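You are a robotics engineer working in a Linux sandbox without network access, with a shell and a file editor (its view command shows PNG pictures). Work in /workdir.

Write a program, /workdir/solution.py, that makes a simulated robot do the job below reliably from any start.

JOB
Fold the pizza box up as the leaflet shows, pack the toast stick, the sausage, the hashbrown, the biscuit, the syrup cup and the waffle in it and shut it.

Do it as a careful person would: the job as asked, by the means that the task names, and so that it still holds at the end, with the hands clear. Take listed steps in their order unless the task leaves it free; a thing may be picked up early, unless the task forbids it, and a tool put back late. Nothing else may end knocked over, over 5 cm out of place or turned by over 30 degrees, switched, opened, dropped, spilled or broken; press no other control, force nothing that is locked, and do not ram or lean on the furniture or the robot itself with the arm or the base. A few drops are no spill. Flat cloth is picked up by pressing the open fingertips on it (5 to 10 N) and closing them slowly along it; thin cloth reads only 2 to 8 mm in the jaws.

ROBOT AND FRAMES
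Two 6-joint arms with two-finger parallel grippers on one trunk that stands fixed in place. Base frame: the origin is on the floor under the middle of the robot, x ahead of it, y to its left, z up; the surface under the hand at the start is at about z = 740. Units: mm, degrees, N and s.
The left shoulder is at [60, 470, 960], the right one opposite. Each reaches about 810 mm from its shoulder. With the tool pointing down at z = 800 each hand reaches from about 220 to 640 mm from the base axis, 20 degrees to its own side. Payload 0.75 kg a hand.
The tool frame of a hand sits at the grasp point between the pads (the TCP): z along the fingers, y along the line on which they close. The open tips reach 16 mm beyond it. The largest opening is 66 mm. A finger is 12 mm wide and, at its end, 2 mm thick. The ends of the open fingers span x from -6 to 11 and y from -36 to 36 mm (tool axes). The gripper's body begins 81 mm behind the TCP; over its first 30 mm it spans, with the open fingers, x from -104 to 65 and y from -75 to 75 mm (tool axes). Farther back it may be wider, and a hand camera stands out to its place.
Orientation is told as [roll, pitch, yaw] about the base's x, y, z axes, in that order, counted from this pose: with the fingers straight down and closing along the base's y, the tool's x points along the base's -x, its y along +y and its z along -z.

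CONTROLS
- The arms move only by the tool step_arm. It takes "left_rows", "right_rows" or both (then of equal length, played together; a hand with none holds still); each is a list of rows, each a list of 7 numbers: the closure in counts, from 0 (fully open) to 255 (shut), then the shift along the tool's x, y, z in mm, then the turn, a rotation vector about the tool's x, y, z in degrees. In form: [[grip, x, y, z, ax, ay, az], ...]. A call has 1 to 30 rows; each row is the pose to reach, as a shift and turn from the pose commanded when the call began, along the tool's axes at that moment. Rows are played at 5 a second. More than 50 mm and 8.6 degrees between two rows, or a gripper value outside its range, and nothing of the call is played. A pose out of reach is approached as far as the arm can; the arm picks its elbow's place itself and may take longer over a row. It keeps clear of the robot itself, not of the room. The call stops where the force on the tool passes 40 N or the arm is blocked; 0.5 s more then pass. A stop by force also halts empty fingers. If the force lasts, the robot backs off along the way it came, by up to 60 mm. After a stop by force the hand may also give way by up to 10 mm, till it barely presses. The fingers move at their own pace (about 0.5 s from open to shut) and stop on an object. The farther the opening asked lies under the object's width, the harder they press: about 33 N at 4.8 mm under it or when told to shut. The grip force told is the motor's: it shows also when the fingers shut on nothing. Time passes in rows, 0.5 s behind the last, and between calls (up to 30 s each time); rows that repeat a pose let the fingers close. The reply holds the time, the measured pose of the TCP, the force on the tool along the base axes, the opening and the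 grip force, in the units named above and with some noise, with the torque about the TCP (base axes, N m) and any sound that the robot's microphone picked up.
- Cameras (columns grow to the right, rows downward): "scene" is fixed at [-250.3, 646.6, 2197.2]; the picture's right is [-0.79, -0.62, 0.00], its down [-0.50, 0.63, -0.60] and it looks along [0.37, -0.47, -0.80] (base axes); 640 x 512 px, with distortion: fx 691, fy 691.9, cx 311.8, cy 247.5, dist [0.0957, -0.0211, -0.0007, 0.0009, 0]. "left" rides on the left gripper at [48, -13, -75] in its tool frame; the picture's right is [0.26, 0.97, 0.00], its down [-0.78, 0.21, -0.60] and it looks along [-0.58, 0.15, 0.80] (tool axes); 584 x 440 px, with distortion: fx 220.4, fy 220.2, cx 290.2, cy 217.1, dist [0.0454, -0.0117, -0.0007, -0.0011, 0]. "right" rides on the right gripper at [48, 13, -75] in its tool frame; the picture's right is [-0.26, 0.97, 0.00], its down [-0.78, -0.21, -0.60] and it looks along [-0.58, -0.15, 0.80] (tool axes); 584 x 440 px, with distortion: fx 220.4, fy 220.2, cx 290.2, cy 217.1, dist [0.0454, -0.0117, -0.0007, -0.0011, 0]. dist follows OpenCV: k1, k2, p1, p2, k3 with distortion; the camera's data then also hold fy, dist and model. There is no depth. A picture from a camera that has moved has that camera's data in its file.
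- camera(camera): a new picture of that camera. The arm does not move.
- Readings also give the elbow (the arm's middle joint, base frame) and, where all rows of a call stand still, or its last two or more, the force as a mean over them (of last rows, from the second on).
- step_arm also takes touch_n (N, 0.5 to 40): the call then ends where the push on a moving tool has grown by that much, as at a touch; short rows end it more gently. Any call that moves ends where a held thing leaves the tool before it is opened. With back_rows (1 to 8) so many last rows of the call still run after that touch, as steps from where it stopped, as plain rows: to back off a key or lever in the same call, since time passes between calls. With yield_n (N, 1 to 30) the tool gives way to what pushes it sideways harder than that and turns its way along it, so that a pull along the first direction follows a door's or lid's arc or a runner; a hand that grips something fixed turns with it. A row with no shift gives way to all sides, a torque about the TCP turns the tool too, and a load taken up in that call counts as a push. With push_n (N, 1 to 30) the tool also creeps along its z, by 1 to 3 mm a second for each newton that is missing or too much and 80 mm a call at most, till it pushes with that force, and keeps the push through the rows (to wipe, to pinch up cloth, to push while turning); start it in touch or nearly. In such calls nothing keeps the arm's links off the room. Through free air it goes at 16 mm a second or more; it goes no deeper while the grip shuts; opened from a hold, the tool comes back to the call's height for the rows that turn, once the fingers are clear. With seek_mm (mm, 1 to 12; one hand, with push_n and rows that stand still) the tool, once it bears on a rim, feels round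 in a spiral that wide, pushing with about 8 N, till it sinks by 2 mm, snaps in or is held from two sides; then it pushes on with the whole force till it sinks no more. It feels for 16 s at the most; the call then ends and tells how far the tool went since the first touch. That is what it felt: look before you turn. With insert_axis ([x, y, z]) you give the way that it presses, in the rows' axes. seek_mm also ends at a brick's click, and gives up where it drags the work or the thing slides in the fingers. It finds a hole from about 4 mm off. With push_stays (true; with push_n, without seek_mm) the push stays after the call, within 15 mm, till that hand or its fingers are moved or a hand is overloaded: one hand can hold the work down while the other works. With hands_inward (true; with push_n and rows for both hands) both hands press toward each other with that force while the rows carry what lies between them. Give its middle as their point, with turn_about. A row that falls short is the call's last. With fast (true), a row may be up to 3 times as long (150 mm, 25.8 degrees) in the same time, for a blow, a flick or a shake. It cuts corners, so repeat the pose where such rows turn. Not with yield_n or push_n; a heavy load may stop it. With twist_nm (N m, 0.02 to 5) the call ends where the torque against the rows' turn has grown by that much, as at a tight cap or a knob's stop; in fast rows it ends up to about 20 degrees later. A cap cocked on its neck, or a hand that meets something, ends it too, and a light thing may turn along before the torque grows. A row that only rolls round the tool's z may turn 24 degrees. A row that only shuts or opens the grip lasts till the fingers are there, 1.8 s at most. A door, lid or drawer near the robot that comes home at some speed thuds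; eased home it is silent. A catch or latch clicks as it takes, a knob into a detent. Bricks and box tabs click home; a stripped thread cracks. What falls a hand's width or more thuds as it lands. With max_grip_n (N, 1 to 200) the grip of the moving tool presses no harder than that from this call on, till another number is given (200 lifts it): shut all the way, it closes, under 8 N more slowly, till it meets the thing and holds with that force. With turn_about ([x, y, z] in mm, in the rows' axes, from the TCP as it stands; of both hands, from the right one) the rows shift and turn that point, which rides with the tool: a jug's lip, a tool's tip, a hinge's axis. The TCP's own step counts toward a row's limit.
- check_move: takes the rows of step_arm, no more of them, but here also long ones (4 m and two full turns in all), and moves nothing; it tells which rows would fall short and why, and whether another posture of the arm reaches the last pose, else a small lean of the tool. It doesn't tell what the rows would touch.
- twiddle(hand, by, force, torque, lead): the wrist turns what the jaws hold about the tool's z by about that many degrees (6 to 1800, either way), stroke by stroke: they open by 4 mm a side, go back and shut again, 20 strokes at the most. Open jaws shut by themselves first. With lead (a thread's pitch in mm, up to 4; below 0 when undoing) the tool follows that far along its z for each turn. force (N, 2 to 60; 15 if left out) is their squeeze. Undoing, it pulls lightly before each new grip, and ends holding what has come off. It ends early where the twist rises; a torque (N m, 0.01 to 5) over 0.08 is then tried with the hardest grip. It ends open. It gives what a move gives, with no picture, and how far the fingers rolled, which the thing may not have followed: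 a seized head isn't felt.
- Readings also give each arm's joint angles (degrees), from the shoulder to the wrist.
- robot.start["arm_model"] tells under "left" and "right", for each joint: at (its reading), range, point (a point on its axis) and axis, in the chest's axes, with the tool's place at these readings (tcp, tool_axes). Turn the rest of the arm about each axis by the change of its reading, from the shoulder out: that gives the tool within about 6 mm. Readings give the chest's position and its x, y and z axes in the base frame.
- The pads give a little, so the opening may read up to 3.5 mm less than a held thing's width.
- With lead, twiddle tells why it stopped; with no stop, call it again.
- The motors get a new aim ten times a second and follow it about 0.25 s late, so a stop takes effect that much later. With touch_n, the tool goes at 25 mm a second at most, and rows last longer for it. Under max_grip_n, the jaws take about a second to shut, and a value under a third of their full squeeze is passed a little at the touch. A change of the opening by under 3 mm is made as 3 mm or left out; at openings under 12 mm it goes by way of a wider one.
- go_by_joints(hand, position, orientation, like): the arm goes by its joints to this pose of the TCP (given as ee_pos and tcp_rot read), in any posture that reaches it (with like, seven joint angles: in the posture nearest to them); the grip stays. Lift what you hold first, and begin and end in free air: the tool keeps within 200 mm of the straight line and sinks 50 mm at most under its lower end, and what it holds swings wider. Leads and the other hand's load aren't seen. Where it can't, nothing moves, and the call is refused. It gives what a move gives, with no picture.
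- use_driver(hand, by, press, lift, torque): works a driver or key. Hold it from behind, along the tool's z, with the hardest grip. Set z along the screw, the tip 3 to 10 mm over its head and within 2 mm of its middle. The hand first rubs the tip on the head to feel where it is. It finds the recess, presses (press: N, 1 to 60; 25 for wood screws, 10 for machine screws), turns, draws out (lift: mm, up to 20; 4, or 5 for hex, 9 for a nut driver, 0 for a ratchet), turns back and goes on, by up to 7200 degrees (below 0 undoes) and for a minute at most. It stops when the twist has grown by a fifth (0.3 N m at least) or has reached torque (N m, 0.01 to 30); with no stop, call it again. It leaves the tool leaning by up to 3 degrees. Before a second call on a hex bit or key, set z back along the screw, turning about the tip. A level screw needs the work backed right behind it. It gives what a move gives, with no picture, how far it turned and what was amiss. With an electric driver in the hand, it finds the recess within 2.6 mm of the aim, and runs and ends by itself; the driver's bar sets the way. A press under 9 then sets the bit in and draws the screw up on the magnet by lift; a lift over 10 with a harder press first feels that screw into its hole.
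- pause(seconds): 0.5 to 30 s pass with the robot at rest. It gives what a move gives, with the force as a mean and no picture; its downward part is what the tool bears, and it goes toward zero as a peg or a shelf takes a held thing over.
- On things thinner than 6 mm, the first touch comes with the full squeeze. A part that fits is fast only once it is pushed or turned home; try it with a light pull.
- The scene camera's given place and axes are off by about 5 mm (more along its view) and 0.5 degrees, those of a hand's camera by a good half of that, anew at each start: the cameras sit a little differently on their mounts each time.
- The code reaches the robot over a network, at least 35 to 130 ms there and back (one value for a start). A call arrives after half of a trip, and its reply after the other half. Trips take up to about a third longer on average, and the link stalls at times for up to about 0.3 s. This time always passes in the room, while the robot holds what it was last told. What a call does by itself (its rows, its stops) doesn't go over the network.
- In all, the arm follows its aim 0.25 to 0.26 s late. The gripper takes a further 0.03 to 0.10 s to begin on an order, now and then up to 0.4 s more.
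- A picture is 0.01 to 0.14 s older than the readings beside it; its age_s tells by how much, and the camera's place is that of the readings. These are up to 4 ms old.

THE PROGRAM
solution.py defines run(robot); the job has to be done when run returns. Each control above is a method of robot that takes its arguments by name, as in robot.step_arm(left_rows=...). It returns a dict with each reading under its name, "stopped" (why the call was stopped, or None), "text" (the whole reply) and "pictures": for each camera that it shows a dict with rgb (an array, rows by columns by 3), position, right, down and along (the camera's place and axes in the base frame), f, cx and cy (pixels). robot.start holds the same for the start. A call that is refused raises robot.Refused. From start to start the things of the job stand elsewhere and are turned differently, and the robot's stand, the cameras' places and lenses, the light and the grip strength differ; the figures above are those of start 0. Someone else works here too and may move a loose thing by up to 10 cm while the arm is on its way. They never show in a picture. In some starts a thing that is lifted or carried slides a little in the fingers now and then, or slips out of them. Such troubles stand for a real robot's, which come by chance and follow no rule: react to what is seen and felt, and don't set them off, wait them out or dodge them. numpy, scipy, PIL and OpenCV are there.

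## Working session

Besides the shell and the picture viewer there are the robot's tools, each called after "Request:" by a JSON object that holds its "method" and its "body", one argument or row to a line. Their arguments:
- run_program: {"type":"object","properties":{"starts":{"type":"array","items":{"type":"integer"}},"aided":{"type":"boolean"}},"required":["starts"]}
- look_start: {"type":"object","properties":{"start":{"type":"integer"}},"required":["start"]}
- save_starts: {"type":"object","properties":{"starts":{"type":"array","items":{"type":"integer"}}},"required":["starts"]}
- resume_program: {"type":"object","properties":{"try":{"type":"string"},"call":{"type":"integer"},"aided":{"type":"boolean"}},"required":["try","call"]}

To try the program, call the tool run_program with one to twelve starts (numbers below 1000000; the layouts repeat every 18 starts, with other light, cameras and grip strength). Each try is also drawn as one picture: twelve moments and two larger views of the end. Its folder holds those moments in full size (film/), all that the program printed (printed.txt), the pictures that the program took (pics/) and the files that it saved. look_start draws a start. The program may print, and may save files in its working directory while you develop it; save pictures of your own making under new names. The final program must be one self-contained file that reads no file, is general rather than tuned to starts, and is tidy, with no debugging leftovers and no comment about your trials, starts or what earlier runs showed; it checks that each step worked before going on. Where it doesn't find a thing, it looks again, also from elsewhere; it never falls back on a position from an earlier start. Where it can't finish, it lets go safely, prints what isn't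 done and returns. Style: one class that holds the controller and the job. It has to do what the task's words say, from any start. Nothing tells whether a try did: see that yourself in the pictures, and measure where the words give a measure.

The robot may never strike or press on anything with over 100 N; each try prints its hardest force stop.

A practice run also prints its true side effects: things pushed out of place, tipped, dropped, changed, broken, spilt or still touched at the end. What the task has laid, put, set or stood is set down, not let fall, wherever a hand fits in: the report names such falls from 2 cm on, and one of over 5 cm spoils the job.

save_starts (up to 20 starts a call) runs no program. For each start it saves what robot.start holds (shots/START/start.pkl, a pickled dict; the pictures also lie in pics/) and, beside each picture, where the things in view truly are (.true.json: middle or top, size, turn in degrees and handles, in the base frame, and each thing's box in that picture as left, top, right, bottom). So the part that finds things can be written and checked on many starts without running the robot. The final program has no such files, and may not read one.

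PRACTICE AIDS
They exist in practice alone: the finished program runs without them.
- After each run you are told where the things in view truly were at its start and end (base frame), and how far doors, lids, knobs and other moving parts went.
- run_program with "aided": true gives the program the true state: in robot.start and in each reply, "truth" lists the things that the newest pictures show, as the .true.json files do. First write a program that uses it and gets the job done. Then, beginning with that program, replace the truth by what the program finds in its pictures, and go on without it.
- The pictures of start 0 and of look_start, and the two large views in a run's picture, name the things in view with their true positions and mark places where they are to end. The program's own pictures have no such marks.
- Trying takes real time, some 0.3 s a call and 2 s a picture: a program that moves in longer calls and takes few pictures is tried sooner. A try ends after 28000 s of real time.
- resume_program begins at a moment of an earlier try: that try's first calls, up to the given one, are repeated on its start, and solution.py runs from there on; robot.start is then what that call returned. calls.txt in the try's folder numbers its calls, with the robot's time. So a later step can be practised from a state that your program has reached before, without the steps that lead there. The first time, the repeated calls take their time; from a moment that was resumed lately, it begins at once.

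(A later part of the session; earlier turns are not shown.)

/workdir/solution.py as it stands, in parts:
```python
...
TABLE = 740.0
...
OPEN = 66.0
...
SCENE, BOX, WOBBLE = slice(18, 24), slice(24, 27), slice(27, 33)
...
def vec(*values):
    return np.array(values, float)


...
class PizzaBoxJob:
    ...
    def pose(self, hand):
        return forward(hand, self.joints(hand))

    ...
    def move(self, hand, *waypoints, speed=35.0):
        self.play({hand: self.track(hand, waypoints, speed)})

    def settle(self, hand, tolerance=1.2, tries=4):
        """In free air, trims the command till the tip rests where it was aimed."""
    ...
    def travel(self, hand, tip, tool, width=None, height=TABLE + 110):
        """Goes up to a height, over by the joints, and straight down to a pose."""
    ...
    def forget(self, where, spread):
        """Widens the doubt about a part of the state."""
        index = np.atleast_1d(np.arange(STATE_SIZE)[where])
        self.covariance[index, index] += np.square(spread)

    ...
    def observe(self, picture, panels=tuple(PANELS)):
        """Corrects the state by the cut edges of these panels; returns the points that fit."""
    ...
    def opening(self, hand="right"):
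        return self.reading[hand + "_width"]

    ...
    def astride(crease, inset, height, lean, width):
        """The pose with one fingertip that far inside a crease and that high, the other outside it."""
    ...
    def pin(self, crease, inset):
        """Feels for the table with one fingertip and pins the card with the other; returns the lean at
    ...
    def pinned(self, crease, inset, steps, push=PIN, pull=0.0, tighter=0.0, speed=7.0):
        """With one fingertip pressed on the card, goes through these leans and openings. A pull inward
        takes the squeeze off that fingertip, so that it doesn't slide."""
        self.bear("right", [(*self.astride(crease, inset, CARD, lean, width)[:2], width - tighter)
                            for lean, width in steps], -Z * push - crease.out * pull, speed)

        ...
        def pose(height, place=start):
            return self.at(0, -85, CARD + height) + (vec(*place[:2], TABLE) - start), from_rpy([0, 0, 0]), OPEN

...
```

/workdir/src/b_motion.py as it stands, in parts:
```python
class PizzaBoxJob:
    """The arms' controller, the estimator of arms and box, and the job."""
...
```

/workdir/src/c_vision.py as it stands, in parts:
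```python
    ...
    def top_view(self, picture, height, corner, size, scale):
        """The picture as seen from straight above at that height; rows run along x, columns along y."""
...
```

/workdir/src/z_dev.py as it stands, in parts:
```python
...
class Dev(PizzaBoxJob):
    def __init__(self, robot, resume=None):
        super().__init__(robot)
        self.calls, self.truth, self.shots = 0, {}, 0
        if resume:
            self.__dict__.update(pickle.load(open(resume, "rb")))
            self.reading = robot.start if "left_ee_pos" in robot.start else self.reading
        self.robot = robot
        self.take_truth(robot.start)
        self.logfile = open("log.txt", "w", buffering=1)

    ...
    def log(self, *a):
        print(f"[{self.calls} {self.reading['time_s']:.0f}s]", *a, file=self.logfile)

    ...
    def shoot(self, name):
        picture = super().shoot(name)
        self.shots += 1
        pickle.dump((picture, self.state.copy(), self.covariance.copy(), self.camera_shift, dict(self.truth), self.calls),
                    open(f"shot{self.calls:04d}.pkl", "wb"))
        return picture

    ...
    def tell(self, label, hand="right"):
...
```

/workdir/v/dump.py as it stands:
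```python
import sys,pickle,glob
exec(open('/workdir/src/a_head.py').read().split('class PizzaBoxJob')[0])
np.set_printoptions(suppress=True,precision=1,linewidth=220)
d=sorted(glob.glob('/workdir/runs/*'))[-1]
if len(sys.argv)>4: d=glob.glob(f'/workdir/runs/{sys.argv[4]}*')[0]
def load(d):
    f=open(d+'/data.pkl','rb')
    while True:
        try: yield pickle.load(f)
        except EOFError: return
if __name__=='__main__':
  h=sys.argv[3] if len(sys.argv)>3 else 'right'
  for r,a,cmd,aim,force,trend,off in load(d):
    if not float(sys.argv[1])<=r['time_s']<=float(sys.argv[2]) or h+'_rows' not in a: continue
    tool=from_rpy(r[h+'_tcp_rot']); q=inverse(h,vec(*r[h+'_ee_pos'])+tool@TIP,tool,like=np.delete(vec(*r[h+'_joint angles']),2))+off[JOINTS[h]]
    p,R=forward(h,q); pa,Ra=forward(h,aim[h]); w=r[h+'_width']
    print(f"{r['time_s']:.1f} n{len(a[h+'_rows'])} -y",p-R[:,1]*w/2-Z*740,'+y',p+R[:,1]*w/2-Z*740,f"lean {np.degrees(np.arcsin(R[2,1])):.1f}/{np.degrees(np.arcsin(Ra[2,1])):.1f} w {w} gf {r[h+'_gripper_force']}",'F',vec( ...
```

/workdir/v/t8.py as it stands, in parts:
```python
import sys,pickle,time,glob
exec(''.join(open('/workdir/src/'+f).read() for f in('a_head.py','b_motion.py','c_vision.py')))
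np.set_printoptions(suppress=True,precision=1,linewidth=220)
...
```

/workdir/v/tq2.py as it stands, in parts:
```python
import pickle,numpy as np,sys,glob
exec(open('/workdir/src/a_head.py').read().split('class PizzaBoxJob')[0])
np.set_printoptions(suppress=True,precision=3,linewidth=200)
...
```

```bash
cd /workdir; python3 v/dump.py 119 128 right 041_start0; python3 v/dump.py 30 38 right 041_start0; python3 v/dump.py 105 114 right 041_start2;  python3 v/dump.py 33 39 right 041_start2; python3 v/dump.py 137 144 right 041_start9; tail -12 runs/041_start7/log.txt | cut -c1-200
```

```text
120.3 n4 -y [ 547.2 -252.9    0.4] +y [ 483.1 -244.4    6.2] lean 5.1/5.0 w 64.9 gf 0.1 F [-5.9 -1.8 15.9] ff [  0.   0. -12.] tr [ 0  1  0  0 -1  0] q4 64
121.4 n3 -y [ 547.2 -253.     0.5] +y [ 482.5 -244.     6.3] lean 5.1/5.0 w 65.5 gf 0.1 F [-3.8 -1.8 10. ] ff [-2.2 -0.2 -8.9] tr [0 0 0 0 0 0] q4 64
122.8 n4 -y [ 547.  -253.1    2.7] +y [ 481.7 -244.1    3.3] lean 0.5/0.0 w 66.0 gf 0.0 F [ 0.3 -0.5 13.6] ff [ -3.4  -0.3 -13.5] tr [ 1 -1  1 -1 -1  1] q4 57
124.1 n4 -y [ 545.5 -252.9    0.7] +y [ 481.6 -244.2    3.4] lean 2.4/2.4 w 64.6 gf 6.3 F [ 2.8  0.1 11.4] ff [ -5.3  -0.  -14.6] tr [0 0 0 0 0 0] q4 59
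126.7 n10 -y [ 527.9 -251.    25.5] +y [ 479.6 -244.6    3.7] lean -24.1/-25.0 w 53.4 gf 0.0 F [-4.9 -2.9 25.9] ff [ -5.3  -0.  -19.6] tr [ 1 -1  1 -1 -1  1] q4 30
31.0 n4 -y [ 310.2 -222.7    6.5] +y [ 245.2 -212.7    0.9] lean -4.9/-5.0 w 66.0 gf 0.0 F [-1.2 -3.3 14.8] ff [  0.   0. -12.] tr [ 0  1  0 -1 -1  1] q4 30
32.4 n4 -y [ 310.5 -222.6    3.7] +y [ 245.7 -212.5    3.6] lean -0.0/-0.0 w 65.6 gf 0.0 F [-0.2 -1.1 14.7] ff [  0.   -0.9 -12.8] tr [-1  1 -1  1  1 -1] q4 33
33.7 n4 -y [ 310.1 -222.4    3.6] +y [ 249.5 -212.8    1.5] lean -2.0/-2.4 w 61.4 gf 4.4 F [-2.8  0.3 10.9] ff [  2.   -1.2 -13. ] tr [0 0 0 0 0 0] q4 31
36.8 n10 -y [ 309.5 -221.7    4.5] +y [ 257.1 -213.4   29.1] lean 24.9/25.0 w 58.5 gf 6.7 F [-4.4  0.5 12.5] ff [  2.   -1.2 -18.4] tr [-1  1 -1  1  1 -1] q4 59
106.1 n3 -y [ 594.5 -206.4    1.5] +y [ 530.7 -190.9    7.7] lean 5.3/5.0 w 65.9 gf 0.1 F [ 0.3  1.  -1.1] ff [0. 0. 0.] tr [-1 -1  1  0 -1  0] q4 81
107.6 n4 -y [ 594.4 -206.5   -0.4] +y [ 531.6 -190.8    5.6] lean 5.3/5.0 w 65.1 gf 0.1 F [-2.3 -1.  13. ] ff [  0.   0. -12.] tr [ 0  1  0  0 -1  0] q4 81
109.0 n4 -y [ 594.4 -206.5    2.4] +y [ 530.4 -190.7    2.9] lean 0.4/0.0 w 65.9 gf 0.0 F [-1.5 -1.2 13.5] ff [ -0.4   0.  -14.2] tr [ 1 -1  1 -1 -1  1] q4 71
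111.0 n4 -y [ 591.7 -205.9   -0.2] +y [ 533.6 -191.9    2.7] lean 2.8/2.9 w 59.9 gf 6.5 F [ 6.6  0.8 13.2] ff [ -2.3   0.5 -15.4] tr [0 0 0 0 0 0] q4 75
113.7 n10 -y [ 571.6 -203.1   22.5] +y [ 529.7 -192.7    3. ] lean -24.3/-25.0 w 47.4 gf 0.1 F [-2.2 -2.  18.1] ff [ -0.8   0.5 -18.9] tr [ 1 -1  1 -1 -1  1] q4 42
34.3 n4 -y [ 358.5 -149.5    3.1] +y [ 294.5 -134.     2.9] lean -0.1/-0.0 w 65.9 gf 0.1 F [ 0.1  0.2 14.9] ff [  0.   -0.6 -14.2] tr [-1  1 -1  1  1 -1] q4 44
35.8 n4 -y [ 357.9 -149.4    3. ] +y [ 298.6 -135.     0.7] lean -2.2/-2.1 w 61.0 gf 4.4 F [-2.2  0.3 12.7] ff [  1.9  -1.  -14.3] tr [0 0 0 0 0 0] q4 43
38.5 n10 -y [ 357.2 -148.9    4. ] +y [ 314.  -138.7   24.2] lean 24.5/25.0 w 48.8 gf 0.1 F [-0.8  1.5 10.2] ff [  1.9  -1.  -18.2] tr [-1  1 -1  1  1 -1] q4 67
137.5 n4 -y [ 589.3 -318.1    0.4] +y [ 529.8 -293.2    6.1] lean 5.1/5.0 w 64.8 gf 0.1 F [-3.6 -1.  13.4] ff [  0.   0. -12.] tr [ 0  1  0  0 -1 -1] q4 67
138.9 n4 -y [ 588.7 -318.1    2.6] +y [ 528.5 -292.6    3.1] lean 0.4/0.0 w 65.4 gf 0.0 F [-1.4 -1.4 11.2] ff [ -1.1   0.  -13.9] tr [ 1 -1  1 -1 -1  1] q4 60
140.2 n4 -y [ 586.7 -316.9    0.5] +y [ 528.9 -292.7    3.1] lean 2.4/2.3 w 62.7 gf 4.6 F [ 1.6 -0.5 12.1] ff [ -2.9   0.8 -16.9] tr [0 0 0 0 0 0] q4 63
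143.3 n10 -y [ 578.2 -314.2   28.5] +y [ 527.4 -292.6    3.4] lean -24.5/-25.0 w 60.6 gf 6.8 F [ 1.4 -0.5 22.3] ff [ -2.9   0.8 -21.3] tr [ 1 -1  1 -1 -1  1] q4 36
    ~~~~~~~~~^^^^^^^^^^^^^^^^^^^^^^^^^^^^^^^^^^^^^^^^^^^^^^^^^^^^^^^^^^^^^^
  File "solution.py", line 365, in move
    self.play({hand: self.track(hand, waypoints, speed)})
    ~~~~~~~~~^^^^^^^^^^^^^^^^^^^^^^^^^^^^^^^^^^^^^^^^^^^^
  File "solution.py", line 316, in play
    rows = batch[self.send(batch):] + rows
                 ~~~~~~~~~^^^^^^^
  File "solution.py", line 337, in send
    raise Failed("the arm stopped short: " + (stop or "out of reach"))
<run_path>.Failed: the arm stopped short: out of reach

[19 30s] MARK end call 19
```

```bash
cd /workdir; cat > mk.sh <<'E'
#!/bin/bash
# usage: mk.sh experiment.py [resume mark files...]
cd /workdir
e=$1; shift
R="["; for m in "$@"; do R="$R'/workdir/$m',"; done; R="$R]"
{ cat src/[a-x]_*.py; echo; echo "RESUME = $R"; cat src/z_dev.py; echo; cat exp/common.py; echo; cat exp/$e; } > solution.py
python3 -m py_compile solution.py
for m in "$@"; do python3 -c "
import pickle;print('$m: resume at call',pickle.load(open('$m','rb'))['calls'])"; done
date
E
python3 - <<'E'
s=open('src/z_dev.py').read()
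s=s.replace('''            self.__dict__.update(pickle.load(open(resume, "rb")))
''','''            marks = [pickle.load(open(path, "rb")) for path in resume]
            self.__dict__.update(min(marks, key=lambda m: abs(m["reading"]["time_s"] - robot.start.get("time_s", 0))
                                     + np.abs(vec(*m["reading"]["right_ee_pos"]) - robot.start.get("right_ee_pos", 0)).sum()))
''')
open('src/z_dev.py','w').write(s)
E
cat > exp/e12.py <<'E'
def experiment(j):
    length = 53.2
    for G, slow_, pull, N in ((7, 0, 2, 15), (9, 0, 2, 15), (12, 0, 3, 18), (7, 1, 2, 15), (9, 1, 2, 15), (12, 1, 3, 18), (9, 0, 0, 15), (9, 0, 4, 15)):
        crease = j.crease("far", 65)._replace(tilt=0)
        j.travel("right", *j.astride(crease, 8, 30, -5, OPEN), height=TABLE + 60)
        j.observe(j.shoot("right"))
        crease = j.crease("far", 65)._replace(tilt=0)
        j.move("right", j.astride(crease, 8.8, 12, -5, OPEN), speed=15)
        j.settle("right")
        level = j.pin(crease, 8.8)
        inset = j.inset(crease)
        j.squeeze = float(G)
        j.pinned(crease, inset, [(level, length + inset)] * 2, N, pull=pull, tighter=10, speed=60)
        w = j.opening()
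        j.tell(f"pinch G{G} slow{slow_} pull{pull} inset {inset:.1f}")
        leans = np.r_[level + 0.6, level + 1.6, level + 3.5, 5, 9] if not slow_ else np.linspace(level + .5, 9, 12)
        j.pinned(crease, inset, [(lean, w) for lean in leans], N + 1, pull=pull, tighter=10, speed=60)
        j.tell("rolled")
        j.pinned(crease, inset, [(5, OPEN), (level, OPEN)], 10, speed=60)
        j.move("right", j.astride(crease, 8, 12, -3, OPEN), speed=6)
        j.forget(BOX, [4, 4, 0.9])
E
./mk.sh e12.py runs/041_start0/mark_near.pkl runs/041_start2/mark_near.pkl; cat > lgs.sh <<'E'
#!/bin/bash
# logs of the newest runs; $1 = grep pattern, $2 = width, $3 = how many run numbers
cd /workdir; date
for n in $(ls runs | cut -c1-3 | uniq | tail -${3:-1}); do
for d in runs/${n}_*; do echo "== $d"; grep -v -e '^ ' -e ' obs ' -e "'left': array" -e ' blank ' $d/log.txt | grep -E "${1:-.}" | sed -E 's/ +/ /g; s/\[ /[/g; s/ ?tip \[[^]]*\]//; s/, 74[12],/,/; s/, 0\)/)/; s/the commanded pose.*//' | cut -c1-${2:-200}; done; done
E
```

```text
runs/041_start0/mark_near.pkl: resume at call 58
runs/041_start2/mark_near.pkl: resume at call 45
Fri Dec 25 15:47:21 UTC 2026
```

Request:
{"method": "resume_program", "body": {
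  "try": "runs/041_start0",
  "call": 58,
  "aided": true
}}

```text
start 0: the program ran to its end; ended at 231 s after 83 calls; force stops 0; side effects: none; picture: runs/042_start0/film.png
truly, at the start (base frame, mm): pizza box middle [385.0, -298.0, 741.0], turned 172.0 degrees; toast stick middle [312.0, 92.0, 762.0], turned -100.0 degrees; pizza box inside top [384.0, -300.0, 743.0], turned 172.0 degrees; sausage middle [373.0, 90.0, 762.0], turned -105.0 degrees; hashbrown middle [458.0, 108.0, 760.0], turned -14.0 degrees; biscuit middle [440.0, 20.0, 764.0], turned -102.0 degrees; syrup cup middle [552.0, 89.0, 763.0], turned -102.0 degrees; waffle middle [526.0, 3.0, 760.0], turned -99.0 degrees; serving board middle [425.0, 69.0, 746.0], turned -102.0 degrees; pizza box front wall middle [403.0, -171.0, 741.0], turned to -0.0 degrees (shut 90.0, open 0.0); pizza box wall top middle [408.0, -142.0, 741.0], turned to -0.0 degrees (shut 90.0, open 0.0); pizza box inner wall middle [412.0, -113.0, 741.0], turned to 0.0 degrees (shut 90.0, open 0.0); pizza box right front ear middle [282.0, -154.0, 741.0], turned to -0.0 degrees (shut 90.0, open 0.0); pizza box right side middle [263.0, -280.0, 741.0], turned to 0.0 degrees (shut 90.0, open 0.0); pizza box left front ear middle [525.0, -190.0, 741.0], turned to -0.0 degrees (shut 90.0, open 0.0); pizza box left side middle [506.0, -316.0, 741.0], turned to 0.0 degrees (shut 90.0, open 0.0)
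truly, at the end (base frame, mm): pizza box middle [375.0, -296.0, 741.0], turned 172.0 degrees; toast stick middle [312.0, 92.0, 762.0], turned -100.0 degrees; pizza box inside top [375.0, -298.0, 743.0], turned 172.0 degrees; sausage middle [373.0, 90.0, 762.0], turned -105.0 degrees; hashbrown middle [458.0, 108.0, 760.0], turned -14.0 degrees; biscuit middle [440.0, 20.0, 764.0], turned -102.0 degrees; syrup cup middle [552.0, 89.0, 763.0], turned -102.0 degrees; waffle middle [526.0, 3.0, 760.0], turned -99.0 degrees; pizza box left front ear middle [515.0, -187.0, 742.0], turned to 0.1 degrees (shut 90.0, open 0.0); pizza box left side middle [497.0, -313.0, 742.0], turned to 0.1 degrees (shut 90.0, open 0.0); pizza box front wall middle [393.0, -169.0, 742.0], turned to 0.0 degrees (shut 90.0, open 0.0); pizza box wall top middle [397.0, -139.0, 742.0], turned to -0.0 degrees (shut 90.0, open 0.0); pizza box inner wall middle [401.0, -110.0, 742.0], turned to -0.0 degrees (shut 90.0, open 0.0); pizza box left back ear middle [479.0, -440.0, 742.0], turned to 0.3 degrees (shut 90.0, open 0.0); pizza box right front ear middle [291.0, -155.0, 767.0], turned to 0.0 degrees (shut 90.0, open 0.0); pizza box back wall middle [357.0, -423.0, 741.0], turned to 0.0 degrees (shut 90.0, open 0.0)
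truly, parts that move: pizza box front wall turns from 90 (shut) to 0 (open) degrees: -0 at the start, -0 to 0.1 on the way, 0 at the end; pizza box wall top turns from 90 (shut) to 0 (open) degrees: -0 at the start, -0 to -0 on the way, -0 at the end; pizza box inner wall turns from 90 (shut) to 0 (open) degrees: 0 at the start, 0 to 0 on the way, -0 at the end; pizza box right front ear turns from 90 (shut) to 0 (open) degrees: -0 at the start, -0 to -0 on the way, 0 at the end; pizza box right side turns from 90 (shut) to 0 (open) degrees: 0 at the start, 0 to 132.7 on the way, 75.1 at the end; pizza box left front ear turns from 90 (shut) to 0 (open) degrees: -0 at the start, -0 to 0.1 on the way, 0.1 at the end; pizza box left side turns from 90 (shut) to 0 (open) degrees: 0 at the start, 0 to 13.5 on the way, 0.1 at the end; pizza box lid flap turns from 90 (shut) to 0 (open) degrees: 0 at the start, 0 to 0 on the way, 0 at the end
```

```bash
cd /workdir; ./lgs.sh 'pinch|rolled|NOTE|Fail' 150
```

```text
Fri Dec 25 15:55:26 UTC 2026
== runs/042_start0
[64 121s] pinch G7 slow0 pull2 inset 11.2 err [0.5 -1.3 0.3] w 65.1 gf 7.3 F [5.8 0.4 13.4] box (386, -296, -7) 
[65 123s] rolled err [-1.1 -1.9 -0.1] w 64.3 gf 4.1 F [3.5 -1.1 15.6] box (385, -296, -7) near=75 far=14
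[76 137s] pinch G9 slow0 pull2 inset 10.0 err [0.1 -0.7 0.2] w 63.6 gf 8.4 F [2.3 -1.1 13.9] box (383, -296, -7) 
[77 139s] rolled err [-1.2 -1.3 -0.3] w 62.7 gf 5.4 F [2. 0.2 19.4] box (382, -297, -7) near=75 far=13
[89 154s] pinch G12 slow0 pull3 inset 9.5 err [0.2 -0.1 0.3] w 62.7 gf 9.6 F [3.4 -0.9 16.2] box (382, -297, -7) 
[90 156s] rolled err [-1.1 -0.8 -0.2] w 61.9 gf 9.6 F [4. -0.3 20.9] box (380, -296, -8) near=75 far=13
[100 169s] pinch G7 slow1 pull2 inset 10.2 err [0.6 -0.6 0.3] w 62.7 gf 5.2 F [0.7 -2. 9.3] box (380, -296, -7) 
[101 173s] rolled err [0.1 -1.2 -0.3] w 62.2 gf 6.5 F [2.4 -0.2 19.7] box (379, -296, -8) near=75 far=13
[110 185s] pinch G9 slow1 pull2 inset 10.4 err [0.9 -0.8 0.3] w 63.6 gf 7.8 F [4.2 0.8 11.3] box (379, -296, -8) 
[111 188s] rolled err [-0.7 -1.5 0.1] w 63.1 gf 5.4 F [2.8 -0.1 18.6] box (378, -296, -8) near=75 far=13
[119 198s] pinch G12 slow1 pull3 inset 10.1 err [0.3 -0. 0.4] w 63.2 gf 10.1 F [3.6 1.6 16. ] box (378, -296, -8) 
[120 202s] rolled err [-0.5 -0.2 -0. ] w 62.7 gf 9.6 F [3.9 0.4 18.9] box (377, -296, -8) near=75 far=13
[129 213s] pinch G9 slow0 pull0 inset 9.9 err [0.9 -0.8 0.6] w 62.6 gf 6.9 F [2.5 1.9 11.8] box (377, -296, -8) 
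[130 215s] rolled err [0.8 -0.7 -0.1] w 61.9 gf 9.4 F [1.2 0.7 17.1] box (377, -296, -8) near=75 far=13
[138 226s] pinch G9 slow0 pull4 inset 9.8 err [-0.2 -0.6 0.5] w 63.2 gf 5.5 F [2.6 -0.8 9.8] box (376, -296, -8) 
[139 228s] rolled err [-1. -1.1 -0.3] w 62.6 gf 7.9 F [4.6 0.5 18.7] box (375, -296, -8) near=75 far=13
```

```bash
cd /workdir; cat > v/tops2.py <<'E'
import sys,pickle,glob; sys.path.insert(0,'/workdir')
exec(''.join(open('/workdir/src/'+f).read() for f in('a_head.py','b_motion.py','c_vision.py')))
class Rb: pass
ims=[]
for d in sys.argv[1:]:
    p,state,*_=pickle.load(open(sorted(glob.glob(f'/workdir/runs/{d}/shot*.pkl'))[0],'rb'))
    r=Rb(); r.start={}; j=PizzaBoxJob(r)
    s=2.5
    v=j.top_view(p,740,vec(50,-950),(850,1550),s).copy()
    for x in range(100,900,100): v[int((x-50)/s),::6]=(0,255,255)
    for y in range(-900,600,100): v[::6,int((y+950)/s)]=(0,255,255)
    v=np.ascontiguousarray(v[::-1,::-1]); cv2.putText(v,d,(5,18),0,.6,(255,255,0),2)
    ims.append(v)
cv2.imwrite('v/a.png',np.vstack([np.hstack(ims[k:k+2]) for k in range(0,len(ims),2)])[...,::-1])
E
python3 v/tops2.py 041_start0 041_start2 041_start7 041_start9 039_start12 038_start8
```

```text
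(no output)
```

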